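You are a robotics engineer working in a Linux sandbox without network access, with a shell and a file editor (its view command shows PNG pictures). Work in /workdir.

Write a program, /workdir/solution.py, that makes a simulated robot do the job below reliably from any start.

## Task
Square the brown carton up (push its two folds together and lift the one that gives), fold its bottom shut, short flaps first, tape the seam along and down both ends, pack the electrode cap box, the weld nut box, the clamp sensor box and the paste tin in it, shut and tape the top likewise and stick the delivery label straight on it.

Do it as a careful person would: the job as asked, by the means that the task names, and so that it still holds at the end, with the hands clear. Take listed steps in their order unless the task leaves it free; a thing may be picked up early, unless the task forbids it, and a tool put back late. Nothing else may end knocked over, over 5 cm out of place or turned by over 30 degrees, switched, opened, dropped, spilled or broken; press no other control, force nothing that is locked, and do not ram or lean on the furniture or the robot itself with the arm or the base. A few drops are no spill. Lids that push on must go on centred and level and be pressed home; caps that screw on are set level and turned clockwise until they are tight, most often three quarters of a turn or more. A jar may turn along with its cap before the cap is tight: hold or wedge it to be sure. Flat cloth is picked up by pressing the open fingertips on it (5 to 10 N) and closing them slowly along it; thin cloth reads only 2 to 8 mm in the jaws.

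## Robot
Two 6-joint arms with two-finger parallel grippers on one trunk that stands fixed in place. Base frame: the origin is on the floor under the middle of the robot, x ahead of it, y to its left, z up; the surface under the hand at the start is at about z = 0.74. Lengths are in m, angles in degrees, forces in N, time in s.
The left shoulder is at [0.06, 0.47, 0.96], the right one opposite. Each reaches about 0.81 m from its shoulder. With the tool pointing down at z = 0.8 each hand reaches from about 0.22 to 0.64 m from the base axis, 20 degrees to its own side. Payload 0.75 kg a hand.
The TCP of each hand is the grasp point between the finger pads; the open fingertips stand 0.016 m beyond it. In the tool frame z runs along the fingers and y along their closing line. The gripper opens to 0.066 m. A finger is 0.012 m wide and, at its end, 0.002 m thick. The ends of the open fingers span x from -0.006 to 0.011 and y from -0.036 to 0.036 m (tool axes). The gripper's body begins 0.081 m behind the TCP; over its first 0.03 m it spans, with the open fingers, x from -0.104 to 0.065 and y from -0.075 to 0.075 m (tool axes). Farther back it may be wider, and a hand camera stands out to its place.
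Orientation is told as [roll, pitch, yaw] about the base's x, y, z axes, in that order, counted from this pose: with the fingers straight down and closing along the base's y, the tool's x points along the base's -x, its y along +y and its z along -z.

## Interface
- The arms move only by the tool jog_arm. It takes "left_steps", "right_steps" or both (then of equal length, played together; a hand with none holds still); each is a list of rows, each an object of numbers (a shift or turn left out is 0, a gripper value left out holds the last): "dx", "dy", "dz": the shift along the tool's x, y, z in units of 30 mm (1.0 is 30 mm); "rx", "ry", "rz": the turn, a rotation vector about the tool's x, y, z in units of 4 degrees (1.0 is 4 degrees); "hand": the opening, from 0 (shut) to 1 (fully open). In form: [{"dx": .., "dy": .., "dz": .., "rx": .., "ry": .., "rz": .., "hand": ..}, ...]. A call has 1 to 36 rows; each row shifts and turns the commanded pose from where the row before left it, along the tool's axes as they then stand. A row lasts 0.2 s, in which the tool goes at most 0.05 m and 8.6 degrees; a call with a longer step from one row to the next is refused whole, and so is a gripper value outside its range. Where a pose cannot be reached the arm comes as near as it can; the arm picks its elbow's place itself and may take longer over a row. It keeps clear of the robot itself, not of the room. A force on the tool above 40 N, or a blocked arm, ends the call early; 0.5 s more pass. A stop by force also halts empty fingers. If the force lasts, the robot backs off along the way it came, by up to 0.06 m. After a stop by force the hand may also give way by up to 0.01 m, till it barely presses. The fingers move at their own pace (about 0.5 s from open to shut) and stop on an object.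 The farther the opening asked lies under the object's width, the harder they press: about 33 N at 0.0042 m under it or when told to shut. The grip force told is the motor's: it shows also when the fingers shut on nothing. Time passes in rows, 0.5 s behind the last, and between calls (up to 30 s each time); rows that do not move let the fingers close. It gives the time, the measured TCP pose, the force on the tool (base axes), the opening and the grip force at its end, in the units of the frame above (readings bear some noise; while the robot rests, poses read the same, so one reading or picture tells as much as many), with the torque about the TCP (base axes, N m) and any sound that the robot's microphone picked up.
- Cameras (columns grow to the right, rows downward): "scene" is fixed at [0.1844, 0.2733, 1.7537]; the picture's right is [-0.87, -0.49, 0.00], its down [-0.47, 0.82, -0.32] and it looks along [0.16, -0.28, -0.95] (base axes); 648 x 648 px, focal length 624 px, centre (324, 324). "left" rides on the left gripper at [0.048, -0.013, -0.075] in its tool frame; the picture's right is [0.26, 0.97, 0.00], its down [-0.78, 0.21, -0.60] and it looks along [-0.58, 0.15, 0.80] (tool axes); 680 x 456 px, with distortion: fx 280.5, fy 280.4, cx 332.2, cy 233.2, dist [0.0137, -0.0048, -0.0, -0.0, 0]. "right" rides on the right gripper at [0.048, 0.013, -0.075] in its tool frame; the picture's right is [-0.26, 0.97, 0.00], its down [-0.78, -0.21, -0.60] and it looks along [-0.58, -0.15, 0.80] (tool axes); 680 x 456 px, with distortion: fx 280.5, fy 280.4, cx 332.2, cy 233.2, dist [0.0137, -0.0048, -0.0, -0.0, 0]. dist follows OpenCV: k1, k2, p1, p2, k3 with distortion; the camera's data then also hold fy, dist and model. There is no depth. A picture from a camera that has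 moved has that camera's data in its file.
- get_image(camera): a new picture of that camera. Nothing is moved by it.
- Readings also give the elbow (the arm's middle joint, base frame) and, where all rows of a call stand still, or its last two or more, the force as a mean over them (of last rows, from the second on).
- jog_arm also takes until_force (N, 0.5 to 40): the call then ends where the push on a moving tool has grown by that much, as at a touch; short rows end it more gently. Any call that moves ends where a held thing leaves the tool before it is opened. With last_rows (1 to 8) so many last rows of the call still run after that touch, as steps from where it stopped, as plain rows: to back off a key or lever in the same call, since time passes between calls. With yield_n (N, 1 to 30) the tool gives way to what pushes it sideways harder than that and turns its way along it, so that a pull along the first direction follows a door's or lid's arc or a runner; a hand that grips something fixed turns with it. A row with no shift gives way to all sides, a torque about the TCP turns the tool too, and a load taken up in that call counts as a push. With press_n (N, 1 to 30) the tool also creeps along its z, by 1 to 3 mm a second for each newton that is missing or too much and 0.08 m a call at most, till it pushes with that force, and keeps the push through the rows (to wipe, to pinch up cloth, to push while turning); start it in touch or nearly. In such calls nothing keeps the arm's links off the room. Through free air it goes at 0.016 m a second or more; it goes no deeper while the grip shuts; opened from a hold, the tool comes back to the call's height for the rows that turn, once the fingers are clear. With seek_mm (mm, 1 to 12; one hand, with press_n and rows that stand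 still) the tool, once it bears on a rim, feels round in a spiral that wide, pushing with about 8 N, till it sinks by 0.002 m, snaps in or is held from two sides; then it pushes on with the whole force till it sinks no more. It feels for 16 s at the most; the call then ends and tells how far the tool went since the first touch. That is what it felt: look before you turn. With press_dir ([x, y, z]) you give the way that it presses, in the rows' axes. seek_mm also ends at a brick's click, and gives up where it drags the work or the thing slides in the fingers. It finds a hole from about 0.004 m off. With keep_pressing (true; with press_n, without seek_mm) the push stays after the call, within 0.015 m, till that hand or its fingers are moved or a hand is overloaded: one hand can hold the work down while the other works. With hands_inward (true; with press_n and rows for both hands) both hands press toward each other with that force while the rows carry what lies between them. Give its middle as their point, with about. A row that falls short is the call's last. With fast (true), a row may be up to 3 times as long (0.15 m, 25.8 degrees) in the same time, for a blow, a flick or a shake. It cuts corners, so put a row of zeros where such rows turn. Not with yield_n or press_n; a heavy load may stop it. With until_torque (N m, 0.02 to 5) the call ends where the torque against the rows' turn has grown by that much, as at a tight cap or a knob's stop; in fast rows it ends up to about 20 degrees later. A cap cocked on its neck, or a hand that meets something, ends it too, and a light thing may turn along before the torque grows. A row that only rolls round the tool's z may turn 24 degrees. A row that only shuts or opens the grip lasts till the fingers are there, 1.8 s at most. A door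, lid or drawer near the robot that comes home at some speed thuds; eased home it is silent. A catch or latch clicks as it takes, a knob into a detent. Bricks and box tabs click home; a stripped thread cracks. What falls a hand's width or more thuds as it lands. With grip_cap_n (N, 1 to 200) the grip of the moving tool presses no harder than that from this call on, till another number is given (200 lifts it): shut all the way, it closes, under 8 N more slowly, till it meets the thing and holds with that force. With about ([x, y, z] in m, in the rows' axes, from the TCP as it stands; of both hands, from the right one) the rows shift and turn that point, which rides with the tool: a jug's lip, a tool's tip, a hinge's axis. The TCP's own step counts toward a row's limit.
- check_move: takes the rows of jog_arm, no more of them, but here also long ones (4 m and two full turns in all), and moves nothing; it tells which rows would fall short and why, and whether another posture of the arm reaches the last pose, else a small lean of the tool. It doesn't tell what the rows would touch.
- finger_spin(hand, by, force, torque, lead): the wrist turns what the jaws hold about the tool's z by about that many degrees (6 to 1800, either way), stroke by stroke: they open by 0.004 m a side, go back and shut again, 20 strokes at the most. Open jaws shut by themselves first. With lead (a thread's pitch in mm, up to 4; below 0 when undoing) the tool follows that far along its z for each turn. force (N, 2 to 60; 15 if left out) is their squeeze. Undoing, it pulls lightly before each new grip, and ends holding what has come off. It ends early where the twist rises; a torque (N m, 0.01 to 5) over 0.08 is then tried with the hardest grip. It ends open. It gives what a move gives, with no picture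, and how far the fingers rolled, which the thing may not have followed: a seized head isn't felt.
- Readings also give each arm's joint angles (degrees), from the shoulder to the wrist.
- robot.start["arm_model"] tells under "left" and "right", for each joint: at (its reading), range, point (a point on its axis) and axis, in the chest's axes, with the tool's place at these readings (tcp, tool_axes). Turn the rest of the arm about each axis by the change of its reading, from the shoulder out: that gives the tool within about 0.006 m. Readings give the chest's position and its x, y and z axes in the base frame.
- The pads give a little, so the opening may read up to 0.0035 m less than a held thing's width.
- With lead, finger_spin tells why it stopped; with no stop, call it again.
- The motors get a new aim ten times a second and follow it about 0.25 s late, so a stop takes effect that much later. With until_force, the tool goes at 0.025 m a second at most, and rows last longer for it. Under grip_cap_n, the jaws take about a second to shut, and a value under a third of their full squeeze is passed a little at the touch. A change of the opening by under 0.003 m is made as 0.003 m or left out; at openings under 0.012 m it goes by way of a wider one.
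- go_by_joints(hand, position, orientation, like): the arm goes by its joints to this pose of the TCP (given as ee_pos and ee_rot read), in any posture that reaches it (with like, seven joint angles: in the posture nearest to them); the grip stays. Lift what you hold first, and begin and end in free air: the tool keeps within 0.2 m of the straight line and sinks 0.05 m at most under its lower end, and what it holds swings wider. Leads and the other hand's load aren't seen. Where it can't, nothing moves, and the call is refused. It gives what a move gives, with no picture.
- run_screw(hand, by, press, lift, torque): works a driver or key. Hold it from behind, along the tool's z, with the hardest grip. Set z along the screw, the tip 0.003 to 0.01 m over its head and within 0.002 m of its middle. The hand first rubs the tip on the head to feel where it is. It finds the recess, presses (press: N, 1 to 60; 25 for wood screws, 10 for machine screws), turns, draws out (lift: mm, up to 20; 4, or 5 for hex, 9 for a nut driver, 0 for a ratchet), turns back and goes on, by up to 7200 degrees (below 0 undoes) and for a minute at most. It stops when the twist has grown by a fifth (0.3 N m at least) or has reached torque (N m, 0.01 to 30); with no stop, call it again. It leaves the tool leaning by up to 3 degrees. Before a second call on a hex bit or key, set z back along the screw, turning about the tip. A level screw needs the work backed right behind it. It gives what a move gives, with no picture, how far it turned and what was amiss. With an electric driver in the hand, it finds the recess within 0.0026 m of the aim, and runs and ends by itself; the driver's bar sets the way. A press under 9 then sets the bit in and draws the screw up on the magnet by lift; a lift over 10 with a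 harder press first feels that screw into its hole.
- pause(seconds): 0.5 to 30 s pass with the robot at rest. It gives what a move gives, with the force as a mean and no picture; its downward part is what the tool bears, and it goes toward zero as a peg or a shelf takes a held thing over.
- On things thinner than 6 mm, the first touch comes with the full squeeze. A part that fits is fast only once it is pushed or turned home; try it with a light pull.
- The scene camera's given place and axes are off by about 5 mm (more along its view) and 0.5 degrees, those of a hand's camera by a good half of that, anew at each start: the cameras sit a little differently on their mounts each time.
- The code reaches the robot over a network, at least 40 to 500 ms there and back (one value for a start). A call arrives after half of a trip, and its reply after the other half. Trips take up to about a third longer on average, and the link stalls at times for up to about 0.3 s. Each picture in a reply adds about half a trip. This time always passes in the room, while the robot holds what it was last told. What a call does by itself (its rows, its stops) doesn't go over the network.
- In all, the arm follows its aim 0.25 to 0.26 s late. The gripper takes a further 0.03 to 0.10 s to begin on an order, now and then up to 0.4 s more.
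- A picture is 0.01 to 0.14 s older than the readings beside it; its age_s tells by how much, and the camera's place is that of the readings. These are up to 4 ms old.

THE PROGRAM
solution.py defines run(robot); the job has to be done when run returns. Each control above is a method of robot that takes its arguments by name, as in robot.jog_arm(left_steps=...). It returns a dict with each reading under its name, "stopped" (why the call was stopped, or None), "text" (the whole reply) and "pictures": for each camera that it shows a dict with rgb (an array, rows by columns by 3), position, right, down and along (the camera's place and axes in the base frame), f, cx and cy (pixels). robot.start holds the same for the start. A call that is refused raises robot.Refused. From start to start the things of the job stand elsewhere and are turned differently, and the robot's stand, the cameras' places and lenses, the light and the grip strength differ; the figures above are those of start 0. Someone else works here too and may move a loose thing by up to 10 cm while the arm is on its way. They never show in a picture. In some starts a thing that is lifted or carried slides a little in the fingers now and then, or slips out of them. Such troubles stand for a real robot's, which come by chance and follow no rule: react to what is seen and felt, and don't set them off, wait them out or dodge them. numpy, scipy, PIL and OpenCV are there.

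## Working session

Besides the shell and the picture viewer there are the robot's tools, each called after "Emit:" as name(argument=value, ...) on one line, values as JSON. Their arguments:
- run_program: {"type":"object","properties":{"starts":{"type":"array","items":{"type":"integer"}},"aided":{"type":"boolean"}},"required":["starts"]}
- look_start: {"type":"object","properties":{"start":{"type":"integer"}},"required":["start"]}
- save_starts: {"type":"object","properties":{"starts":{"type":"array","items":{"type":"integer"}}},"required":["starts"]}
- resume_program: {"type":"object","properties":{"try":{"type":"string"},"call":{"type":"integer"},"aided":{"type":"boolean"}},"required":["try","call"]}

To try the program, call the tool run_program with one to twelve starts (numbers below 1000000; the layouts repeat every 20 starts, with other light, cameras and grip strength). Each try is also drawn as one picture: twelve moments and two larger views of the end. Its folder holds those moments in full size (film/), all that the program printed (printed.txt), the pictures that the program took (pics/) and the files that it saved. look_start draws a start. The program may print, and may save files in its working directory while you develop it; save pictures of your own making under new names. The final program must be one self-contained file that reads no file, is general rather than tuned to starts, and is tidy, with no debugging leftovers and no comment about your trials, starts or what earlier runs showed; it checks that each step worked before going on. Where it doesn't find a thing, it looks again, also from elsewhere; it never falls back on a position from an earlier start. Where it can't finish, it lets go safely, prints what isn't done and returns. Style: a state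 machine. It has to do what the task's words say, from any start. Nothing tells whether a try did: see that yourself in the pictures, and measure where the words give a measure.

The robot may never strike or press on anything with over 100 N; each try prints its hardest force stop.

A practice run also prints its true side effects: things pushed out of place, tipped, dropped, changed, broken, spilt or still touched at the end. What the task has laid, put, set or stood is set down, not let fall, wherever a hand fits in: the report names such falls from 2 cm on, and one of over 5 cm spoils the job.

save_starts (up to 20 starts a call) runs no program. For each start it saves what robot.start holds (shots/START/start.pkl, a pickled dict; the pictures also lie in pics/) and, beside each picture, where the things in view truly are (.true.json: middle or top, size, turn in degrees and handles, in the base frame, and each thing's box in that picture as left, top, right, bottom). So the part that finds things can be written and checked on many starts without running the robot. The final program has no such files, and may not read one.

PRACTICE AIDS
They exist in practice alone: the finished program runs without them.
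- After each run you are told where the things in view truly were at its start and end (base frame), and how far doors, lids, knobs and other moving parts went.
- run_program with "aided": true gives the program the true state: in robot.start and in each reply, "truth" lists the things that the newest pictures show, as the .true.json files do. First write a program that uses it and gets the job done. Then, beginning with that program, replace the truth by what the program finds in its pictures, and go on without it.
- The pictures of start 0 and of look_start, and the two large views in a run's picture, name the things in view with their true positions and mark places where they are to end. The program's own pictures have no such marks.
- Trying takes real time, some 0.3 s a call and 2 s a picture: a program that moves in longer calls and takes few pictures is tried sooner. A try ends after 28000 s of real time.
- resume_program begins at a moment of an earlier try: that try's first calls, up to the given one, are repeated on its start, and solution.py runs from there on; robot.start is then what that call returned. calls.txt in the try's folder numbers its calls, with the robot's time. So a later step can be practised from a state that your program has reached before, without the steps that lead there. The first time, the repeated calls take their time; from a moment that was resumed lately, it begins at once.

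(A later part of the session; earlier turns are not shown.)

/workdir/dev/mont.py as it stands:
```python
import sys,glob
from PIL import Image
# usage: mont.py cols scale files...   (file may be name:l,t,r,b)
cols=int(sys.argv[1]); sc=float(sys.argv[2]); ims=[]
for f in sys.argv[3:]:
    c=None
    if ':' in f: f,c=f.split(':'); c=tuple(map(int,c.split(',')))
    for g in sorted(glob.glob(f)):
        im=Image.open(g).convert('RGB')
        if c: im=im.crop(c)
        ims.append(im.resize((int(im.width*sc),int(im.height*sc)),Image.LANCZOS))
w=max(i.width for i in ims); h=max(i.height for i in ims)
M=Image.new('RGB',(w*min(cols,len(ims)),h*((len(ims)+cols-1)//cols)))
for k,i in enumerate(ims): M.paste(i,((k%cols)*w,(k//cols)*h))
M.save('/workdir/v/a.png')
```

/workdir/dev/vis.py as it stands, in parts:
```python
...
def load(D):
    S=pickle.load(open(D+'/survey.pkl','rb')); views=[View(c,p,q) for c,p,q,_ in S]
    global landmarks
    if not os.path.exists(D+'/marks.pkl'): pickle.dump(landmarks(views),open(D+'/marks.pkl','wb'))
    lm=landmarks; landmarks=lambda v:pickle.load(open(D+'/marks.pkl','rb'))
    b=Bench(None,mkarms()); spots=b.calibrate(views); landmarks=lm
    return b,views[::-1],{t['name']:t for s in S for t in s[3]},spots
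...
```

```bash
cd /workdir && ls runs/041_start7/; tail -80 runs/041_start7/solution.py; cat runs/041_start7/printed.txt | head -60 | cut -c1-220
```

```text
a_l.pkl
a_l.png
a_s.pkl
a_s.png
b_l.pkl
b_l.png
b_r.pkl
b_r.png
b_s.pkl
b_s.png
c_l.pkl
c_l.png
c_r.pkl
c_r.png
c_s.pkl
c_s.png
calls.txt
film
film.png
pics
printed.txt
solution.py
state.pkl
wl.pkl
        else:
            for a in SIDES: s.anchor(a)
    def keep(s):
        s.hist.append(copy.deepcopy((s.reply['time'],{a:dict(sent=(s[a].sent.p,s[a].sent.R),q=s[a].q,lead=s[a].lead,trim=s[a].trim,load=s[a].load,push=s[a].push,point=s[a].point) for a in SIDES},s.mem))); pickle.dump(s.hist,open('state.pkl','wb'))
    def tr(s,r):
        if 'truth' in r: s.T={t['name'].replace('brown carton ',''):t for t in r['truth']}; s.mem['T']={**s.mem.get('T',{}),**s.T}
    def note(s,r):
        Arms.note(s,r); s.tr(r)
        t=[l for l in r.get('text','').split('\n') if l and not l.startswith(('left_','right_','chest','time','truth')) and 'allow a turn' not in l and 'stops so far' not in l]
        if t and r is not s.robot.start: print('  NOTE',' | '.join(t)[:300])
    def play(s,*a,**k):
        r=Arms.play(s,*a,**k); s.keep()
        for n in SIDES: s.wl.append((n,(s[n].sent.p,s[n].sent.R),s[n].angles,s[n].force,np.array(s.reply[n+'_wrist_torque']),s[n].q-s[n].zero,s[n].lead))
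        pickle.dump(s.wl,open('wl.pkl','wb')); return r
    def anchor(s,a): Arms.anchor(s,a); s.keep()
    def pics(s,n=None,cams='s'):
        for c in('scene','right','left'):
            if c[0] in cams:
                r=s.robot.get_image(camera=c); s.tr(r); p=r['pictures'][c]
                if n:
                    cv2.imwrite('%s_%s.png'%(n,c[0]),p['rgb'][:,:,::-1]); pickle.dump((p,{k:v for k,v in s.reply.items() if k not in('pictures','text')},r.get('truth')),open('%s_%s.pkl'%(n,c[0]),'wb'))
    def box(s):
        for a,b in (('left wall','right wall'),('brown carton','back wall')):
            if a in s.T and b in s.T: return (np.array(s.T[a]['centre'])+s.T[b]['centre'])/2
    def st(s,tag='',arms='lr'):
        t='%s t%.0f'%(tag,s.reply['time'])
        for a in SIDES:
            if a[0] in arms: t+=' %s e%s r%s F%s'%(a[0].upper(),((s[a].pose.p-s[a].goal.p)*1000).round().astype(int).tolist(),rotvec(s[a].pose.R@s[a].goal.R.T).round().astype(int).tolist(),s[a].force.round().astype(int).tolist())
        c=s.T.get('brown carton',{}); b=s.box(); t+=' box%s %s %s'%(None if b is None else (b*1000).round().astype(int).tolist(),c.get('yaw'),c.get('tilt'))
        for k,u in sorted(s.T.items()):
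            if 'now' in u and abs(u['now'])>1.5 and k!='back wall' and not(k=='right wall' and 'left wall' in s.T): w=k.split(); t+=' %s%s:%.0f'%({'back':'K'}.get(w[0],w[0][0].upper()),w[1][0],u['now'])
        print(t.replace(', ',','))
def lean(side,t,roll=0):
    s=SIDES[side]; return axes_zx(V(0,s*sind(t),-cosd(t)),V(0,-s*cosd(t),-sind(t)))@turn(roll*Z)
def frame(d):
    T=d.T
    if 'left wall' in T and 'right wall' in T:
        l,r=np.array(T['left wall']['centre']),np.array(T['right wall']['centre']); return level((l+r)/2,heading(l-r)-90)
    l,r=np.array(T['back wall']['centre']),np.array(T['brown carton']['centre']); return level((l+r)/2,heading(l-r))
def tcarton(d,end='bottom'):
    "upright carton from truth"
    B=frame(d); T=d.T; fl={}
    for e,nm in ((1,end),(-1,'top' if end=='bottom' else 'bottom')):
        for w in WALLS:
            w2=w if end=='bottom' or w in('left','right') else {'front':'back','back':'front'}[w]
            fl[e,w]=T.get('%s %s flap'%(w2,nm),{}).get('now',d.mem.get('fl',{}).get((nm,w2),0)); d.mem.setdefault('fl',{})[nm,w2]=fl[e,w]
    sp=d.mem['T']['left wall']['now']
    return Carton(B,sp if end=='bottom' else 180-sp,fl)
def tthings():
    t=[Solid(level(c,y),s) for c,s,y in (((.25,.025,.754),(.088,.04,.028),-2),((.396,.162,.759),(.07,.048,.038),2),((.404,.024,.757),(.095,.045,.034),56),((.276,.214,.758),(.056,.056,.037),0),((.51,.075,.778),(.15,.118,.076),0))]
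    G=level((.285,-.599,.74),10)
    return t+[span((-.06,.25),(-.045,.085),(0,.056)).moved(G),span((.57,.8),(-.55,0),(.74,.85)),span((.66,.8),(-.55,0),(.74,1.0))]
GUN_PARTS=[span((-0.06,0.08),(-0.014,0.014),(-0.018,0.018)),span((0.073,0.181),(-0.026,0.082),(-0.03,0.026)),span((0.17,0.246),(-0.045,0.0),(-0.03,0.027))]
GRIP=Pose((0.043,0,-0.011),DOWN)@Pose(R=turn(-11*Y))
ROLLER=V(0.233,-0.0314,0.0)
def gunat(p,t,psi):
    "gun pose with roller at p"
    t=unit(t); u=-(cosd(psi)*Z+sind(psi)*t); w=-np.cross(t,Z); R=np.column_stack([u,np.cross(w,u),w]); return Pose(p-R@ROLLER,R)
def run(robot):
    d=DA(robot,7,38)
    d.pics(); C=tcarton(d); B=C.pose; print(B.p)
    W=lambda: tcarton(d).solids()+tthings()
    def bk(a,out=0,be=20):
        F=C.flap(1,'back',a); z=cosd(be)*B.R[:,1]-sind(be)*F.R[:,2]
        return Pose(F(0,-0.115,0.066)-out*z,axes_zy(z,F.R[:,0]))
    d.travel('right',bk(0,0.05),W(),0.04); d.move(right=bk(0),step=0.012); d.st('pre'); d.grip('right',0); d.st('grip %.4f'%d.right.width)
    for a0,a1 in ((0,25),(25,50),(50,75)):
        d.move(right=[bk(a) for a in np.linspace(a0,a1,5)[1:]],pushes={'right':-4*Z}); d.st(a1)
    R=B.R@lean('left',42); yy=0.085
    def fl(a,r,off=0.004): return tool_at(C.flap(1,'front',a)(off,-yy,r),R,V(0,-0.034,0.016))
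    d.travel('left',fl(35,0.068,0.025),W(),0.066); d.st('pre')
    d.move(left=[fl(a,np.interp(a,[35,75],[0.068,0.056])) for a in np.linspace(35,75,8)],step=0.01,pushes={'left':V(2,0,-8)}); d.st('75')
    d.pics('a','sl')
    d.grip('right',0.012); d.move(right=bk(75,0.05),step=0.012); d.st('rel')
    d.move(left=tool_at(B(0,yy,0.055),R),step=0.004,pushes={'left':V(0,0,-18)}); d.st('shut'); d.pics('b','slr')
    G=level((0.285,-0.599,0.769),10)@Pose((0.043,0,-0.011),DOWN)
    d.travel('right',G+Z*0.07,W(),0.046); d.move(right=G,step=0.012); d.grip('right',0); print(d.right.width)
    d.right.carried=[p.moved(GRIP.inverse()) for p in GUN_PARTS]; d.right.load=(0.4,(-0.07,0.01,0))
    d.move(right=G+Z*0.12,step=0.015); d.st('lifted'); d.pics()
    d.travel('right',gunat(B(0,-0.155,0.01),B.R[:,1],0)@GRIP,tcarton(d).solids()+tthings()[:5]+tthings()[6:]); d.st('there'); d.pics('c','slr'); print(d.T.get('red tape gun'))
[ 0.318  -0.1965  0.876 ]
pre t132 L e[-1,0,-2] r[0,0,0] F[6,-8,-3] R e[-1,1,0] r[0,0,0] F[3,-1,5] box[318,-196,876] -88.0 90 Fb:39 Lb:89 Lw:88 Rb:84
grip 0.0025 t134 L e[-1,0,-1] r[0,0,0] F[6,-8,-4] R e[0,1,0] r[0,0,0] F[-1,-1,5] box[319,-196,876] -88.0 90 Fb:39 Lb:89 Lw:88 Rb:84
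25 t135 L e[-2,0,-2] r[0,0,0] F[4,-9,-3] R e[2,1,2] r[0,2,-1] F[9,-1,6] box[321,-197,877] -89.0 90 Kb:22 Fb:32 Lb:86 Lw:89 Rb:84
50 t137 L e[-2,0,-2] r[0,0,0] F[5,-7,-2] R e[0,1,1] r[0,0,0] F[3,0,10] box[321,-198,876] -88.0 90 Kb:49 Fb:32 Lb:87 Lw:89 Rb:88
75 t139 L e[-1,1,-1] r[0,0,0] F[4,-6,-3] R e[0,1,0] r[0,0,0] F[4,1,8] box[321,-198,876] -88.0 90 Kb:74 Fb:32 Lb:89 Lw:89 Rb:89
pre t142 L e[-1,0,0] r[0,0,0] F[-6,13,-4] R e[0,1,-1] r[0,0,0] F[2,0,8] box[321,-198,876] -88.0 90 Kb:75 Fb:32 Lb:89 Lw:89 Rb:89
75 t145 L e[2,2,2] r[0,0,0] F[-2,2,15] R e[0,0,-2] r[0,-1,0] F[4,-1,4] box[322,-198,876] -88.0 90 Kb:76 Fb:75 Lb:89 Lw:89 Rb:89
rel t149 L e[3,2,0] r[0,0,0] F[-1,1,12] R e[-2,2,-4] r[0,1,0] F[0,1,-6] box[323,-198,876] -88.0 90 Kb:79 Fb:78 Lb:89 Lw:89 Rb:89
shut t151 L e[4,5,3] r[0,0,0] F[0,7,26] R e[-3,2,-4] r[0,1,0] F[0,2,-6] box[324,-198,876] -88.0 90 Kb:90 Fb:90 Lb:90 Lw:89 Rb:90
0.0196
lifted t162 L e[4,5,3] r[0,0,0] F[-1,6,25] R e[-5,2,-6] r[0,1,1] F[0,0,-13] box[324,-198,876] -88.0 90 Kb:90 Fb:90 Lb:90 Lw:89 Rb:90
there t168 L e[4,5,3] r[0,0,0] F[-1,5,26] R e[-1,0,-9] r[0,1,0] F[4,8,-1] box[324,-198,876] -88.0 90 Kb:90 Fb:90 Lb:90 Lw:89 Rb:90
{'name': 'red tape gun', 'centre': [0.316, -0.403, 1.019], 'size': [0.307, 0.125, 0.058], 'yaw': -176.0, 'tilt': 79, 'foot_top_z': [0.863, 1.176], 'handles': [[0.333, -0.385, 1.111]]}
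```

```bash
cd /workdir && grep -n "def grip" -A8 runs/041_start7/solution.py; grep -n "def play" -A32 runs/041_start7/solution.py | head -70; cat runs/079_start7/log.txt | tail -40 | cut -c1-200; cat runs/082_start7/log.txt | cut -c1-200
```

```text
521:    def grip(self, side, width, **options):
522-        row = {"hand": float(np.clip(width / FULL_OPENING, 0, 1))}
523-        self.note(self.robot.jog_arm(**{side + "_steps": [row]}, **options))
524-
525-
526-import pickle,copy,glob,json
527-np.set_printoptions(precision=4,suppress=True,linewidth=200)
528-V=vec
529-ZERO={7:{'left':V(-0.3,0.1,0.1,0.7,0.7,-0.2),'right':V(-0.9,-0.1,0.2,2.9,0.4,-3.6)},5:{'left':V(-1.3,-0.7,0,5.1,0.1,-1.3),'right':V(-0.5,-0.4,0.1,0.4,1.5,-1.8)}}
456:    def play(self, paths, openings=None, pushes=None, **options):
457-        """Run joint paths of equal length. Gives the reason of a stop, or None."""
458-        openings = openings or {}
459-        count = len(next(iter(paths.values())))
460-        rows, goals = {side: [] for side in paths}, []
461-        sent = {side: self[side].sent for side in paths}
462-        for i in range(count):
463-            for side, push in (pushes or {}).items():
464-                self[side].push = self[side].push + (push - self[side].push) / (count - i)
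465-            targets = {side: forward(side, self[side].command_for(path[i])) for side, path in paths.items()}
466-            gaps = [sent[side].gap(targets[side]) for side in paths]
467-            parts = int(np.ceil(max(max(d / 0.048, a / 8.3, 1e-6) for d, a in gaps)))
468-            for k in range(parts):
469-                for side in paths:
470-                    before = sent[side]
471-                    sent[side] = before.toward(targets[side], 1 / (parts - k))
472-                    step = before.inverse() @ sent[side]
473-                    row = dict(zip(("dx", "dy", "dz", "rx", "ry", "rz"),
474-                                   (*(step.p / 0.03).tolist(), *(rotvec(step.R) / 4).tolist())))
475-                    if side in openings:
476-                        widths = np.atleast_1d(openings[side])
477-                        width = np.interp((i + 1) / count, np.linspace(0, 1, len(widths)), widths)
478-                        row["hand"] = float(np.clip(width / FULL_OPENING, 0, 1))
479-                    rows[side].append(row)
480-                goals.append(dict(sent))
481-        for first in range(0, len(goals), 36):
482-            steps = {side + "_steps": rows[side][first:first + 36] for side in paths}
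483-            self.note(self.robot.jog_arm(**steps, **options))
484-            for side in paths:
485-                self[side].sent = goals[first:first + 36][-1][side]
486-            if self.reply["stopped"]:
487-                for arm in self.arms.values():
488-                    arm.take_measured()
--
549:    def play(s,*a,**k):
550-        r=Arms.play(s,*a,**k); s.keep()
551-        for n in SIDES: s.wl.append((n,(s[n].sent.p,s[n].sent.R),s[n].angles,s[n].force,np.array(s.reply[n+'_wrist_torque']),s[n].q-s[n].zero,s[n].lead))
552-        pickle.dump(s.wl,open('wl.pkl','wb')); return r
553-    def anchor(s,a): Arms.anchor(s,a); s.keep()
554-    def pics(s,n=None,cams='s'):
555-        for c in('scene','right','left'):
556-            if c[0] in cams:
557-                r=s.robot.get_image(camera=c); s.tr(r); p=r['pictures'][c]
558-                if n:
559-                    cv2.imwrite('%s_%s.png'%(n,c[0]),p['rgb'][:,:,::-1]); pickle.dump((p,{k:v for k,v in s.reply.items() if k not in('pictures','text')},r.get('truth')),open('%s_%s.pkl'%(n,c[0]),'wb'))
560-    def box(s):
561-        for a,b in (('left wall','right wall'),('brown carton','back wall')):
562-            if a in s.T and b in s.T: return (np.array(s.T[a]['centre'])+s.T[b]['centre'])/2
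563-    def st(s,tag='',arms='lr'):
564-        t='%s t%.0f'%(tag,s.reply['time'])
565-        for a in SIDES:
566-            if a[0] in arms: t+=' %s e%s r%s F%s'%(a[0].upper(),((s[a].pose.p-s[a].goal.p)*1000).round().astype(int).tolist(),rotvec(s[a].pose.R@s[a].goal.R.T).round().astype(int).tolist(),s[a].force.round().astype(int).tolist())
567-        c=s.T.get('brown carton',{}); b=s.box(); t+=' box%s %s %s'%(None if b is None else (b*1000).round().astype(int).tolist(),c.get('yaw'),c.get('tilt'))
568-        for k,u in sorted(s.T.items()):
569-            if 'now' in u and abs(u['now'])>1.5 and k!='back wall' and not(k=='right wall' and 'left wall' in s.T): w=k.split(); t+=' %s%s:%.0f'%({'back':'K'}.get(w[0],w[0][0].upper()),w[1][0],u['now'])
570-        print(t.replace(', ',','))
571-def lean(side,t,roll=0):
572-    s=SIDES[side]; return axes_zx(V(0,s*sind(t),-cosd(t)),V(0,-s*cosd(t),-sind(t)))@turn(roll*Z)
573-def frame(d):
574-    T=d.T
575-    if 'left wall' in T and 'right wall' in T:
576-        l,r=np.array(T['left wall']['centre']),np.array(T['right wall']['centre']); return level((l+r)/2,heading(l-r)-90)
577-    l,r=np.array(T['back wall']['centre']),np.array(T['brown carton']['centre']); return level((l+r)/2,heading(l-r))
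578-def tcarton(d,end='bottom'):
579-    "upright carton from truth"
580-    B=frame(d); T=d.T; fl={}
581-    for e,nm in ((1,end),(-1,'top' if end=='bottom' else 'bottom')):
#93 t0 cpu0 pic0 == fold_short
   #98 t264 carton ok (369,-176,12.6) sp90 [-1,12,3,3] | (372,-176,13.1) z876 sp89.3
   #98 enter l 0.8 62 r 1.0 62
   #103 t274 carton ok (368,-178,12.5) sp90 [0,5,3,2] | (372,-176,13.1) z876 sp89.3
  #106 t286 (368,-176,14.2) z876 sp87.7 b[72,91,0,91] [2,-10,3] [-1,5,10]
  #108 t291 (365,-174,14.6) z876 sp87.8 b[75,88,0,95] [-2,0,6] [-9,2,-1]
   #111 t293 carton ok (362,-175,14.7) sp89 [82,88,3,93] | (365,-174,14.6) z876 sp87.8 b[75,88,0,95]
#111 t293 cpu1 pic10 == fold_long
   #111 enter r 1.0 20
   #114 t298 carton ok (360,-176,15.0) sp88 [84,86,2,93] | (365,-174,14.6) z876 sp87.8 b[75,88,0,95]
  #116 t302 (365,-174,14.6) z876 sp87.8 b[75,88,0,95] [-1,1,7] [16,-1,-2]
  #119 t308 (367,-174,14.8) z876 sp87.7 b[75,89,74,95] [0,0,7] [1,1,7]
  #121 t313 (367,-174,14.8) z876 sp87.8 b[43,89,74,89] [5,-11,-4] [0,1,5]
   #121 enter l 1.0 42
   #124 t317 carton ok (364,-175,15.6) sp88 [48,89,82,89] | (367,-174,14.8) z876 sp87.8 b[43,89,74,89]
  #126 t321 (368,-174,14.9) z876 sp87.7 b[70,89,76,89] [-2,0,15] [1,1,2]
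  #128 t324 (368,-174,14.3) z877 sp87.7 b[74,90,78,89] [0,-3,12] [-2,2,-6]
  #130 t326 (368,-176,14.2) z876 sp87.7 b[90,90,90,90] [3,-4,27] [-2,2,-7]
   #133 t329 carton ok (363,-178,14.1) sp89 [91,89,91,90] | (368,-176,14.4) z876 sp87.8 b[90,90,90,90]
#133 t329 cpu4 pic22 == fetch_gun
   #136 t337 gun ok (282,-599,10.3) 
   #136 enter r 1.0 0
   #139 t341 gun ok (283,-599,10.3) [[0.285, -0.599, 0.769]]
  #141 t345 (368,-175,14.5) z876 sp87.8 b[90,90,90,90] [1,-1,26] [3,-1,4]
#143 t350 cpu4 pic27 == tape
   #143 enter r 0.9 (-25,58)
   #147 t356 grip ok [-3,-1,0] [0.6 3.6 0.3]
   NOTE #148 t366 heard: rip
   NOTE #150 t372 heard: rip
   #150 enter l 1.0 (0.068,0.1,65,-30,-90)
  #153 t379 (344,-45,12.6) z876 sp90.0 b[51,90,90,90] [10,-8,21] [-4,-4,-5]
   NOTE #154 t387 heard: rip, snap
#156 t394 cpu4 pic31 == return_gun
   #156 enter r 1.0 0
   STOP #157 t404 stopped in row 36 (right hand): the held thing left the tool; the commanded pose is now the measured one F [0,0,0] [0,-1,0]
   NOTE #157 t404 heard: thud
   NOTE #157 t404 stopped in row 36 (right hand): the held thing left the tool; the commanded pose is now the measured one
   FAILED #157 stopped in row 36 (right hand): the held thing left the tool; the commanded pose is now the measured one ['return_gun', 'enter', 'enter', 'travel', 'play', 'jog']
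(340,-42,13.1) z876 sp90.1 b[46,87,51,88]
end #160 t404 cpu5
#133 t0 cpu0 pic0 == fetch_gun
   #135 grip[104,132,-196][66,82,-56] w65.8 roller[41,-417,-54] est[-64,-338,123] goal[-64,-338,123] F [-8,6,-2] (368,-176,14.4) z876 sp87.8 b[90,90,90,90]
   #137 grip[-3,-11,-240][12,35,-37] w65.8 roller[42,-432,-140] est[-126,-474,89] goal[-127,-474,88] F [-7,10,-1] (368,-175,14.5) z876 sp87.8 b[90,90,90,90]
   #139 grip[-118,-9,-254][-3,39,7] w65.8 roller[40,-413,-164] est[-229,-563,54] goal[-230,-564,53] F [-4,12,0] (368,-175,14.5) z876 sp87.8 b[90,90,90,90]
   #141 grip[-118,-9,-255][-3,39,7] w65.8 roller[40,-413,-164] est[-229,-564,54] goal[-230,-564,53] F [-4,11,0] (368,-175,14.5) z876 sp87.8 b[90,90,90,90]
   #143 t340 gun ok (282,-599,10.3) [[0.285, -0.599, 0.769]]
   #143 enter r 1.0 0
   #145 grip[-5,14,-87][0,0,5] w49.8 roller[43,-439,-114] est[-148,-411,-50] goal[-149,-409,-49] F [8,-5,-2] (368,-175,14.5) z876 sp87.8 b[90,90,90,90]
   #147 grip[-2,1,-80][0,0,0] w49.8 roller[43,-440,-107] est[-145,-393,-54] goal[-145,-391,-55] F [9,-4,-3] (368,-175,14.5) z876 sp87.8 b[90,90,90,90]
   #149 t345 gun ok (283,-599,10.3) [[0.285, -0.599, 0.769]]
   #151 grip[-2,0,-11][0,0,-1] w49.8 roller[43,-440,-107] est[-145,-392,-124] goal[-145,-391,-124] F [4,-2,5] (368,-175,14.5) z876 sp87.8 b[90,90,90,90]
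   #153 grip[-2,0,0][0,0,-1] w49.8 roller[43,-440,-107] est[-145,-392,-134] goal[-145,-391,-134] F [2,-2,5] (368,-175,14.5) z876 sp87.8 b[90,90,90,90]
   #155 grip[-3,0,1][0,0,-1] w21.7 roller[42,-441,-107] est[-146,-392,-135] goal[-145,-391,-134] F [2,-2,8] (368,-175,14.5) z876 sp87.8 b[90,90,90,90]
   #157 grip[-4,0,3][0,28,0] w21.8 roller[26,-433,-109] est[48,-433,-19] goal[49,-436,-15] F [0,0,-13] (368,-175,14.5) z876 sp87.8 b[90,90,90,90]
   #159 grip[-5,0,5][0,44,0] w21.7 roller[-4,-432,-111] est[48,-435,26] goal[49,-436,32] F [0,0,-13] (368,-175,14.5) z876 sp87.8 b[90,90,90,90]
#159 t358 cpu0 pic15 == tape
   #159 enter r 0.9 (-25,58)
   #161 grip[-4,-2,4][0,47,0] w21.6 roller[109,-405,-51] est[93,-312,72] goal[95,-315,79] F [12,-4,-6] (368,-175,14.5) z876 sp87.8 b[90,90,90,90]
   #163 grip[-4,-3,1][0,47,0] w21.6 roller[166,-316,9] est[55,-218,48] goal[58,-216,55] F [13,-4,-7] (368,-175,14.5) z876 sp87.8 b[90,90,90,90]
   #165 grip[-4,0,0][0,47,0] w21.6 roller[143,-191,52] est[-1,-167,3] goal[0,-166,8] F [11,-2,-8] (368,-175,14.5) z876 sp87.8 b[90,90,90,90]
   log find_grip AttributeError("'NoneType' object has no attribute 'p'")
   #170 grip[-3,-1,0][0,47,0] w21.6 roller[141,-153,44] est[-3,-131,-6] goal[0,-136,-2] F [1,-1,3] (368,-175,14.5) z876 sp87.8 b[90,90,90,90]
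   #172 grip[-3,0,0][0,47,0] w21.6 roller[140,-143,77] est[-5,-123,28] goal[0,-136,31] F [2,-1,-14] (368,-175,14.5) z876 sp87.8 b[90,90,90,90]
   #174 grip[-3,0,-1][0,47,0] w21.6 roller[143,-143,119] est[-2,-121,68] goal[0,-135,68] F [3,-2,-14] (368,-175,14.5) z876 sp87.8 b[90,90,90,90]
   #176 grip[-3,1,-1][0,47,0] w21.6 roller[140,-117,119] est[-4,-106,68] goal[0,-112,74] F [1,0,-10] (368,-175,14.5) z876 sp87.8 b[90,90,90,90]
   #178 grip[-3,1,-1][0,47,0] w21.6 roller[133,-69,90] est[-14,-66,44] goal[0,-68,65] F [-6,-8,-6] (368,-175,14.5) z876 sp87.9 b[90,90,90,90]
   #180 grip[-3,0,-1][0,47,0] w21.6 roller[137,-16,93] est[-10,-11,45] goal[0,-8,65] F [-4,-8,-6] (368,-175,14.5) z876 sp87.9 b[90,90,90,90]
   #182 grip[-3,1,-1][0,48,0] w21.6 roller[137,-6,94] est[-11,-1,45] goal[0,0,65] F [-4,-8,-6] (368,-175,14.5) z876 sp87.9 b[90,90,90,90]
   #184 grip[-4,0,-1][0,47,0] w21.6 roller[135,-15,94] est[-10,-1,47] goal[0,0,65] F [-3,-9,-5] (368,-162,13.2) z876 sp88.2 b[61,89,63,89]
   #184 enter l 1.0 (0.068,0.1,65,-30,-90)
   #186 grip[-3,1,-1][0,47,0] w21.6 roller[134,-13,95] est[-9,-1,47] goal[0,0,65] F [-2,-5,-5] (370,-160,11.8) z876 sp89.9 b[52,87,52,87]
   #188 grip[-3,1,-1][0,47,0] w21.6 roller[133,-13,95] est[-9,-1,47] goal[0,0,65] F [-1,-5,-6] (370,-160,11.9) z876 sp89.9 b[52,87,52,87]
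   #190 grip[-3,1,-1][0,47,0] w21.6 roller[134,-14,94] est[-9,0,47] goal[0,0,65] F [-2,-4,-5] (369,-159,11.8) z877 sp90.0 b[52,90,90,90]
   #192 grip[-3,1,-1][0,47,0] w21.6 roller[134,-13,95] est[-9,0,47] goal[0,0,65] F [-1,-3,-4] (369,-160,11.9) z876 sp90.0 b[52,90,90,90]
   #194 grip[-4,1,0][0,47,0] w21.6 roller[131,47,94] est[-10,60,46] goal[0,62,65] F [-3,-9,-6] (369,-160,11.9) z876 sp90.0 b[52,90,90,90]
   #196 grip[-3,1,0][0,47,0] w21.6 roller[130,107,100] est[-8,117,50] goal[0,119,66] F [-3,-11,-5] (369,-160,11.9) z876 sp90.0 b[52,90,90,90]
   #198 grip[-3,3,-1][0,44,1] w21.6 roller[134,125,115] est[8,118,71] goal[0,138,63] F [-2,-17,-1] (371,-159,11.9) z877 sp90.0 b[52,90,90,90]
   #200 grip[-6,3,-1][-4,40,10] w24.3 roller[133,93,152] est[20,98,90] goal[0,136,40] F [-2,-8,15] (372,-158,11.9) z877 sp90.0 b[52,90,90,90]
   #202 grip[-7,5,-1][-5,40,15] w27.4 roller[139,95,167] est[25,97,82] goal[0,136,2] F [3,6,25] (367,-160,11.4) z876 sp90.1 b[52,90,90,90]
   STOP #203 t416 stopped in row 1 (right hand): the arm was blocked; the commanded pose is now the measured one F [0,0,-1] [0,2,0]
   FAILED #203 stopped in row 1 (right hand): the arm was blocked; the commanded pose is now the measured one ['tape', 'follow', 'play', 'play', 'jog', 'jog']
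(368,-160,11.4) z877 sp90.1 b[52,90,90,90]
end #206 t416 cpu1
```

```bash
cd /workdir && python3 -c "
import pickle
p,r,t=pickle.load(open('runs/041_start7/c_r.pkl','rb'))
print({k:v for k,v in r.items() if k.startswith('right')})
print([x for x in t if 'gun' in x['name']])
"; grep -l "grip('right',0)" dev/e*.py; grep -n "0\.019\|0\.02[0-9]\|w19\|w2[0-9]" runs/0[2-5]*/printed.txt | cut -c1-160 | grep -v "\[" | head -40
```

```text
{'right_ee_pos': [0.3357, -0.3743, 1.073], 'right_ee_rot': [-9.6, 79.4, 174.6], 'right_wrist_force': [4.3, 7.6, -0.8], 'right_wrist_torque': [0.14, -0.07, -0.38], 'right_width': 0.0195, 'right_grasp_force': 32.6, 'right_joint angles': [45.4, -44.3, 0.0, 155.2, -98.5, 40.7, -68.2], 'right_elbow': [-0.0572, -0.589, 1.2161], "right joints allow a turn about the tool's z of": [240.0, -100.0]}
[{'name': 'red tape gun', 'centre': [0.316, -0.403, 1.019], 'size': [0.307, 0.125, 0.058], 'yaw': -176.0, 'tilt': 79, 'foot_top_z': [0.863, 1.176], 'handles': [[0.333, -0.385, 1.111]]}]
dev/e16.py
dev/e18.py
dev/e6.py
runs/039_start7/printed.txt:14:0.0218
runs/041_start7/printed.txt:11:0.0196
```

View /workdir/runs/041_start7/c_r.png

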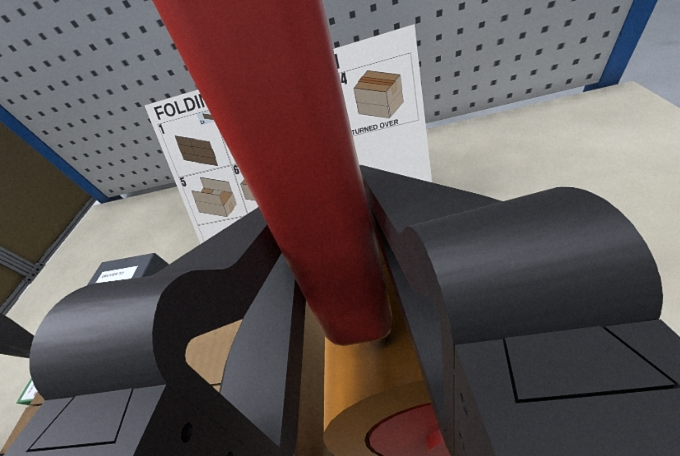

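```bash
cd /workdir && ls runs/083_start7/pics runs/082_start7/pics | head -80 | tr '\n' ' '
```

```text
runs/082_start7/pics: 168_right.json 168_right.png 170_scene.json 170_scene.png 172_scene.json 172_scene.png 174_scene.json 174_scene.png 176_scene.json 176_scene.png 177_scene.json 177_scene.png 178_right.json 178_right.png 180_scene.json 180_scene.png 182_scene.json 182_scene.png 183_scene.json 183_scene.png 184_right.json 184_right.png 186_scene.json 186_scene.png 188_scene.json 188_scene.png 190_scene.json 190_scene.png 192_scene.json 192_scene.png 194_scene.json 194_scene.png 196_scene.json 196_scene.png 198_scene.json 198_scene.png 200_scene.json 200_scene.png 201_scene.json 201_scene.png 202_left.json 202_left.png 203_right.json 203_right.png 205_scene.json 205_scene.png 207_scene.json 207_scene.png 209_scene.json 209_scene.png 211_scene.json 211_scene.png 213_scene.json 213_scene.png 215_scene.json 215_scene.png 217_scene.json 217_scene.png 219_scene.json 219_scene.png 221_scene.json 221_scene.png 223_scene.json 223_scene.png 225_scene.json 225_scene.png 227_scene.json 227_scene.png 229_scene.json 229_scene.png 231_scene.json 231_scene.png 233_scene.json 233_scene.png 235_scene.json 235_scene.png 237_scene.json 237_scene.png 239_scene.json 
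```

```bash
cd /workdir && diff runs/039_start7/solution.py runs/041_start7/solution.py | cut -c1-260; cat runs/039_start7/printed.txt | cut -c1-250; cat runs/040_start7/printed.txt | cut -c1-250 | head -20; cat dev/e6.py | tail -30 | cut -c1-250
```

```text
390a391,392
>     if ends[1][1] < 0:
>         raise Failed(f"there is no room where the {side} hand is to go")
512,514c514,517
<         widest = max(arm.width, width or 0)
<         stops = find_route(arm, end, Crowd(things + FURNITURE + self[other(side)].solids()), widest, margin)
<         path = [q for a, b in zip(stops, stops[1:]) for q in joint_steps(side, a, b, 0.04, 7.5)]
---
>         crowd = Crowd(things + FURNITURE + self[other(side)].solids())
>         stops = find_route(arm, end, crowd, arm.width if width is None else width, margin)
>         path = [arm.q] * (0 if width is None else int(abs(width - arm.width) / 0.025))
>         path += [q for a, b in zip(stops, stops[1:]) for q in joint_steps(side, a, b, 0.04, 7.5)]
541c544
<         if 'truth' in r: s.T={t['name'].replace('brown carton ',''):t for t in r['truth']}
---
>         if 'truth' in r: s.T={t['name'].replace('brown carton ',''):t for t in r['truth']}; s.mem['T']={**s.mem.get('T',{}),**s.T}
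571c574,577
<     l,r=np.array(d.T['left wall']['centre']),np.array(d.T['right wall']['centre']); return level((l+r)/2,heading(l-r)-90)
---
>     T=d.T
>     if 'left wall' in T and 'right wall' in T:
>         l,r=np.array(T['left wall']['centre']),np.array(T['right wall']['centre']); return level((l+r)/2,heading(l-r)-90)
>     l,r=np.array(T['back wall']['centre']),np.array(T['brown carton']['centre']); return level((l+r)/2,heading(l-r))
579c585
<     sp=T['left wall']['now']
---
>     sp=d.mem['T']['left wall']['now']
595,609c601,613
<     def fl(n,a,r=0.065,off=0.004):
<         if n=='left': return tool_at(C.flap(1,'front',a)(off,-0.075,r),B.R@turn(np.interp(a,[40,90],[25,0])*Z)@lean(n,np.interp(a,[40,90],[50,42])))
<         return tool_at(C.flap(1,'back',a)(off,0,r),B.R@turn(np.interp(a,[0,90],[30,20])*Z)@lean(n,np.interp(a,[0,90],[58,50])))
<     def arc(n,a0,a1,f):
<         A=np.linspace(a0,a1,int(abs(a1-a0)/6)+2)[1:]
<         d.move(**{n:[fl(n,a) for a in A]},pushes={n:-C.flap(1,'front' if n=='left' else 'back',a1).R[:,0]*f})
<     print(fl('left',90)(FINGERTIP))
<     d.travel('left',fl('left',35,off=0.02),W(),0); arc('left',35,70,3); d.st(70); arc('left',70,90,14); d.st(90)
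<     d.travel('right',fl('right',0,off=0.03),W(),0); d.move(right=fl('right',0,off=0.01),step=0.01); d.st('pre')
<     for a0,a1 in ((0,20),(20,40),(40,65),(65,90)): arc('right',a0,a1,5+3*(a1==90)); d.st(a1)
<     d.pics('a','sr')
<     R=B.R@lean('left',42); p=fl('left',90)(FINGERTIP)
<     d.move(left=[tool_at(p,turn(-6*sind(k*180/6)*B.R[:,1])@R,V(0,-0.044*k/12,0.016)) for k in range(1,7)],openings={'left':[0,0.044]},pushes={'left':-8*Z}); d.st('open')
<     d.move(left=d.left.goal,rows=2,pushes={'left':-18*Z}); d.st('press')
<     d.move(right=fl('right',90,off=0.04),pushes={'right':0*Z}); d.st('handed'); d.pics('b','slr')
---
>     def bk(a,out=0,be=20):
>         F=C.flap(1,'back',a); z=cosd(be)*B.R[:,1]-sind(be)*F.R[:,2]
>         return Pose(F(0,-0.115,0.066)-out*z,axes_zy(z,F.R[:,0]))
>     d.travel('right',bk(0,0.05),W(),0.04); d.move(right=bk(0),step=0.012); d.st('pre'); d.grip('right',0); d.st('grip %.4f'%d.right.width)
>     for a0,a1 in ((0,25),(25,50),(50,75)):
>         d.move(right=[bk(a) for a in np.linspace(a0,a1,5)[1:]],pushes={'right':-4*Z}); d.st(a1)
>     R=B.R@lean('left',42); yy=0.085
>     def fl(a,r,off=0.004): return tool_at(C.flap(1,'front',a)(off,-yy,r),R,V(0,-0.034,0.016))
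>     d.travel('left',fl(35,0.068,0.025),W(),0.066); d.st('pre')
>     d.move(left=[fl(a,np.interp(a,[35,75],[0.068,0.056])) for a in np.linspace(35,75,8)],step=0.01,pushes={'left':V(2,0,-8)}); d.st('75')
>     d.pics('a','sl')
>     d.grip('right',0.012); d.move(right=bk(75,0.05),step=0.012); d.st('rel')
>     d.move(left=tool_at(B(0,yy,0.055),R),step=0.004,pushes={'left':V(0,0,-18)}); d.st('shut'); d.pics('b','slr')
613c617
<     d.move(right=G+Z*0.12,step=0.015); d.st('lifted')
---
>     d.move(right=G+Z*0.12,step=0.015); d.st('lifted'); d.pics()
[ 0.318  -0.1965  0.876 ]
[ 0.2929 -0.1192  0.9305]
70 t132 L e[5,4,-6] r[1,0,1] F[-6,14,-1] R e[0,1,0] r[0,0,0] F[-1,3,-4] box[306,-229,876] -78.0 90 Fb:36 Lb:89 Lw:88 Rb:83
90 t134 L e[0,5,-5] r[1,1,0] F[-7,14,16] R e[-1,0,1] r[0,0,0] F[-2,1,-4] box[308,-231,876] -78.0 90 Fb:36 Lb:89 Lw:88 Rb:83
pre t139 L e[0,5,-4] r[1,1,0] F[-6,11,15] R e[-1,-1,0] r[0,0,0] F[15,3,-1] box[308,-231,876] -78.0 90 Fb:36 Lb:89 Lw:88 Rb:83
20 t141 L e[-1,5,-5] r[1,1,0] F[-6,11,16] R e[-3,0,0] r[0,1,1] F[15,2,1] box[306,-232,876] -78.0 90 Kb:7 Fb:34 Lb:88 Lw:88 Rb:83
40 t142 L e[-9,1,-5] r[1,1,-1] F[-5,8,15] R e[0,-3,1] r[0,-1,0] F[16,3,4] box[294,-238,876] -81.0 90 Kb:12 Kt:-4 Fb:31 Ft:7 Lb:87 Lw:89 Rb:84
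65 t144 L e[-12,0,-8] r[1,1,-1] F[-5,6,14] R e[6,-4,9] r[0,-1,-1] F[15,1,15] box[282,-240,876] -84.0 90 Kb:17 Kt:-5 Fb:30 Ft:8 Lb:86 Lw:89 Rb:84
  NOTE stopped in row 5 (right hand): the force on the tool passed its limit at 44 N (the readings are from after the stop); the commanded pose is now the measured one
90 t146 L e[0,0,0] r[0,0,0] F[4,-6,2] R e[0,0,0] r[0,0,0] F[-4,-2,1] box[288,-242,876] -85.0 90 Kb:27 Fb:28 Ft:3 Lb:85 Lw:90 Rb:85
open t149 L e[-3,4,-5] r[1,0,0] F[-8,14,-1] R e[1,0,1] r[0,0,0] F[-3,-1,1] box[288,-242,876] -85.0 90 Kb:26 Fb:28 Lb:85 Lw:90 Rb:85
press t150 L e[-5,7,-23] r[3,1,-1] F[0,0,3] R e[1,0,1] r[0,0,0] F[-2,-2,2] box[288,-242,876] -85.0 90 Kb:26 Fb:28 Lb:85 Lw:90 Rb:85
handed t151 L e[-5,8,-23] r[3,1,-1] F[0,0,3] R e[1,1,4] r[1,-1,0] F[1,0,-7] box[263,-241,877] -90.0 90 Kb:12 Fb:28 Lb:85 Lw:90 Rb:85
0.0218
lifted t164 L e[-7,8,-27] r[4,2,-1] F[-2,2,2] R e[3,3,0] r[0,0,1] F[0,1,-13] box[263,-244,876] -90.0 90 Kb:11 Fb:28 Lb:85 Lw:90 Rb:85
Traceback (most recent call last):
  File "solution.py", line 614, in run
    d.travel('right',gunat(B(0,-0.155,0.01),B.R[:,1],0)@GRIP,tcarton(d).solids()+tthings()[:5]+tthings()[6:]); d.st('there'); d.pics('c','slr'); print(d.T.get('red tape gun'))
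                                                             ~~~~~~~^^^
  File "solution.py", line 574, in tcarton
    B=frame(d); T=d.T; fl={}
  File "solution.py", line 571, in frame
    l,r=np.array(d.T['left wall']['centre']),np.array(d.T['right wall']['centre']); return level((l+r)/2,heading(l-r)-90)
                                                      ~~~^^^^^^^^^^^^^^
KeyError: 'right wall'
[ 0.318  -0.1965  0.876 ]
[[ 54.  12. 107.  83.  29. -10.]
 [ 76.  22.  84. -23.  26.  29.]]
0 [ 0.27  -0.043  0.978] t128 L e[-1,1,-1] r[0,0,0] F[-6,9,1] box[318,-196,876] -88.0 90 Fb:39 Lb:89 Lw:88 Rb:84
2 [ 0.258 -0.053  0.967] t129 L e[-1,0,0] r[0,0,0] F[-4,10,0] box[318,-196,876] -88.0 90 Fb:39 Lb:89 Lw:88 Rb:84
4 [ 0.253 -0.063  0.96 ] t131 L e[0,1,0] r[0,0,0] F[-4,10,0] box[318,-196,876] -88.0 90 Fb:39 Lb:89 Lw:88 Rb:84
6 [ 0.25  -0.079  0.961] t132 L e[-2,0,0] r[0,0,0] F[-4,11,0] box[318,-196,876] -88.0 90 Fb:39 Lb:89 Lw:88 Rb:84
8 [ 0.251 -0.098  0.972] t133 L e[-1,0,0] r[0,0,0] F[-2,12,-1] box[321,-201,876] -88.0 90 Fb:39 Lb:89 Lw:88 Rb:84
10 [ 0.247 -0.121  0.991] t134 L e[-2,0,0] r[0,0,0] F[-3,12,-1] box[321,-201,876] -88.0 90 Fb:39 Lb:89 Lw:88 Rb:84
41 t135 L e[2,0,4] r[0,0,0] F[-2,4,2] box[322,-201,876] -88.0 90 Fb:39 Lb:89 Lw:88 Rb:84
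47 t137 L e[0,1,2] r[0,0,0] F[-3,10,1] box[326,-200,876] -89.0 90 Fb:40 Lb:89 Lw:88 Rb:84
53 t138 L e[-3,0,1] r[0,0,0] F[-4,12,0] box[332,-200,876] -91.0 90 Fb:41 Lb:89 Lw:88 Rb:84
59 t139 L e[-1,0,2] r[0,0,0] F[-6,12,-1] box[338,-198,876] -93.0 90 Fb:41 Lb:89 Lw:88 Rb:84
def run(robot):
    d=D3(robot,7)
    u=rot(Z,10)@X; H=V(0.285,-0.599,0)+0.043*u
    d.go(right=(H+Z*0.92,rpy(0,0,10)),left=camlook('left',V(0.30,0.02,0.98),V(0.33,-0.5,0.8),-Z),hand={'right':0.7}); d.st('above')
    d.go(right=(H+Z*0.80,None)); d.st('above')
    d.go(right=(H+Z*0.757,None),v=0.01); d.st('down')
    d.grip('right',0); d.show('grip')
    d.pics('a','r')
    d.go(right=(H+Z*0.80,None),v=0.01); d.show('up')
    d.go(right=(H+Z*0.95,None),v=0.02); d.show('up')
    d.pics('b','srl'); print(d.truth['red tape gun'])
    goq(d,right=(V(0.33,-0.33,1.08),gunR(Y,0))); d.show('nose down')
    d.go(left=camlook('left',V(0.50,-0.08,0.9),V(0.33,-0.33,0.85),-Z))
    d.pics('c','srl'); print(d.truth['red tape gun'])
```

```bash
cd /workdir && grep -l "nose down" runs/*/printed.txt; for f in $(grep -l "nose down" runs/*/printed.txt); do echo $f; cut -c1-260 $f | head -20; done; grep -n "gun\|width\|grip" runs/04[2-9]*/printed.txt | cut -c1-200 | head -40
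```

```text
runs/016_start7/printed.txt
runs/016_start7/printed.txt
above t4 L[302,-66,957] F[-4,7,6] R[329,-589,921] F[5,-2,4] C[0.335,-0.165,0.742] -90.0 0  Lw:2
above t6 L[303,-67,958] F[-5,7,6] R[332,-590,804] F[3,-2,4] C[0.335,-0.165,0.742] -90.0 0  Lw:2
down t8 L[303,-67,958] F[-3,6,6] R[332,-590,760] F[4,-2,5] C[0.335,-0.165,0.742] -90.0 0  Lw:2
grip t=9 | l p=[ 0.304 -0.067  0.958] e=[-1  0  2] r=[-139   68  -45] F=[-3  5  5] w=0.0660 | r p=[ 0.332 -0.59   0.76 ] e=[5 2 3] r=[-1 -1 10] F=[-1 -1  4] w=0.0217
up t=11 | l p=[ 0.304 -0.067  0.958] e=[-1  0  2] r=[-139   68  -45] F=[-4  3  4] w=0.0660 | r p=[ 0.324 -0.586  0.792] e=[-3  6 -8] r=[ 0  1 10] F=[  1   0 -12] w=0.0217
up t=14 | l p=[ 0.304 -0.067  0.958] e=[0 0 2] r=[-139   68  -45] F=[-3  4  3] w=0.0660 | r p=[ 0.323 -0.587  0.939] e=[ -4   4 -11] r=[-1  2  9] F=[  0   0 -12] w=0.0216
{'name': 'red tape gun', 'centre': [0.367, -0.564, 0.938], 'size': [0.307, 0.125, 0.058], 'yaw': 11.0, 'tilt': 13, 'foot_top_z': [0.875, 1.002], 'handles': [[0.281, -0.598, 0.959]]}
nose down t=21 | l p=[ 0.304 -0.067  0.958] e=[ 0 -1  2] r=[-139   68  -45] F=[-2  2  3] w=0.0660 | r p=[ 0.33  -0.331  1.077] e=[ 0 -1 -3] r=[-110   86   72] F=[ 3  9 -4] w=0.0216
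NOIK left [ 0.3871 -0.1163  0.9183] [-150.4571   62.9522  -75.6295]
NOIK left [ 0.4078 -0.1287  0.909 ] [-151.8107   61.6941  -82.1752]
NOIK left [ 0.4285 -0.1412  0.8997] [-152.812    60.374   -88.3983]
NOIK left [ 0.4492 -0.1536  0.8904] [-153.4905   59.01    -94.3311]
{'name': 'red tape gun', 'centre': [0.332, -0.352, 1.033], 'size': [0.307, 0.125, 0.058], 'yaw': 2.0, 'tilt': 101, 'foot_top_z': [0.876, 1.189], 'handles': [[0.313, -0.335, 1.124]]}
runs/042_start7/printed.txt:2:grip [ 0.0428 -0.0026 -0.0114] [ 0.  -1.2 -0. ] v off 0.017356165577002234
runs/042_start7/printed.txt:4:grip [ 0.043  -0.0025 -0.0118] [-0.  -1.4 -0. ] v off 0.01721856687443672
runs/042_start7/printed.txt:14:grip [ 0.0415  0.0011 -0.0115] [ 0.  -2.4 -0. ] v off 0.026081485813315423
runs/043_start7/printed.txt:1:   grip [ 0.0414 -0.0027 -0.0115] [-0.1 -2.4 -5.3] roller [ 0.0003 -0.0914  0.0675] w 0.0208
runs/043_start7/printed.txt:4:   grip [ 0.0423 -0.0031 -0.0116] [ 0.  -2.3  0. ] roller [-0.0028 -0.0649  0.0658] w 0.0194
runs/043_start7/printed.txt:7:   grip [ 0.0429 -0.0022 -0.012 ] [-0.  -2.6 -0.1] roller [-0.0008 -0.0334  0.0664] w 0.0194
runs/043_start7/printed.txt:10:   grip [ 0.0426 -0.0035 -0.0117] [ 0.  -2.5  0.6] roller [-0.001   0.028   0.0661] w 0.0194
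runs/043_start7/printed.txt:17:   grip [ 0.0429 -0.0031 -0.0116] [ 0.  -2.2  0.4] roller [-0.0059  0.1389  0.0645] w 0.0194
runs/044_start7/printed.txt:1:   grip [ 0.0432 -0.0035 -0.0117] [ 0.  -2.2  0.1] roller [0.0008 0.0308 0.0658] w 0.0194
runs/044_start7/printed.txt:9:   grip [ 0.0404 -0.0026 -0.0126] [ 0.  -0.   0.4] roller [-0.0023  0.1283 -0.0234] w 0.0192
runs/044_start7/printed.txt:14:   grip [ 0.0414 -0.003  -0.0125] [ 0.  -0.3  0.9] roller [-0.005   0.1389 -0.0237] w 0.0192
runs/045_start7/printed.txt:1:   grip [ 0.0413 -0.0033 -0.0126] [ 0.  -0.3  0.5] roller [-0.0015  0.1573 -0.0235] w 0.0192
runs/045_start7/printed.txt:11:    stops = find_route(arm, end, crowd, arm.width if width is None else width, margin)
runs/046_start7/printed.txt:1:   grip [ 0.0413 -0.0033 -0.0126] [ 0.  -0.3  0.5] roller [-0.0037  0.1567 -0.023 ] w 0.0192
runs/047_start7/printed.txt:1:   grip [ 0.0432 -0.0035 -0.0117] [ 0.  -2.2  0.1] roller [0.0008 0.0308 0.0658] w 0.0194
runs/047_start7/printed.txt:18:   grip [ 0.0409 -0.0041 -0.0115] [ 0.  -0.1  0.3] roller [0.0062 0.1375 0.045 ] w 0.0192
runs/047_start7/printed.txt:25:   grip [ 0.0422 -0.0044 -0.0124] [ 0.1  1.4 -4.2] roller [-0.0085  0.1296  0.0511] w 0.0204
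runs/048_start7/printed.txt:1:   grip [ 0.0432 -0.0035 -0.0117] [ 0.  -2.2  0.1] roller [0.0008 0.0308 0.0658] w 0.0194
runs/048_start7/printed.txt:12:   grip [ 0.0397 -0.0034 -0.0114] [ 0.  -1.4  0.6] roller [-0.0044  0.1372 -0.0164] w 0.0194
runs/048_start7/printed.txt:18:   grip [ 0.042  -0.0041 -0.0116] [ 0.  -0.6  0.7] roller [-0.0078  0.1527 -0.0049] w 0.0195
runs/049_start7/printed.txt:1:   grip [ 0.042  -0.0041 -0.0116] [ 0.  -0.6  0.7] roller [-0.0098  0.1528 -0.0049] w 0.0195
```

```bash
cd /workdir && python3 dev/mont.py 2 1 $(ls runs/083_start7/pics/*right.png | tail -4)
```

```text
(no output)
```

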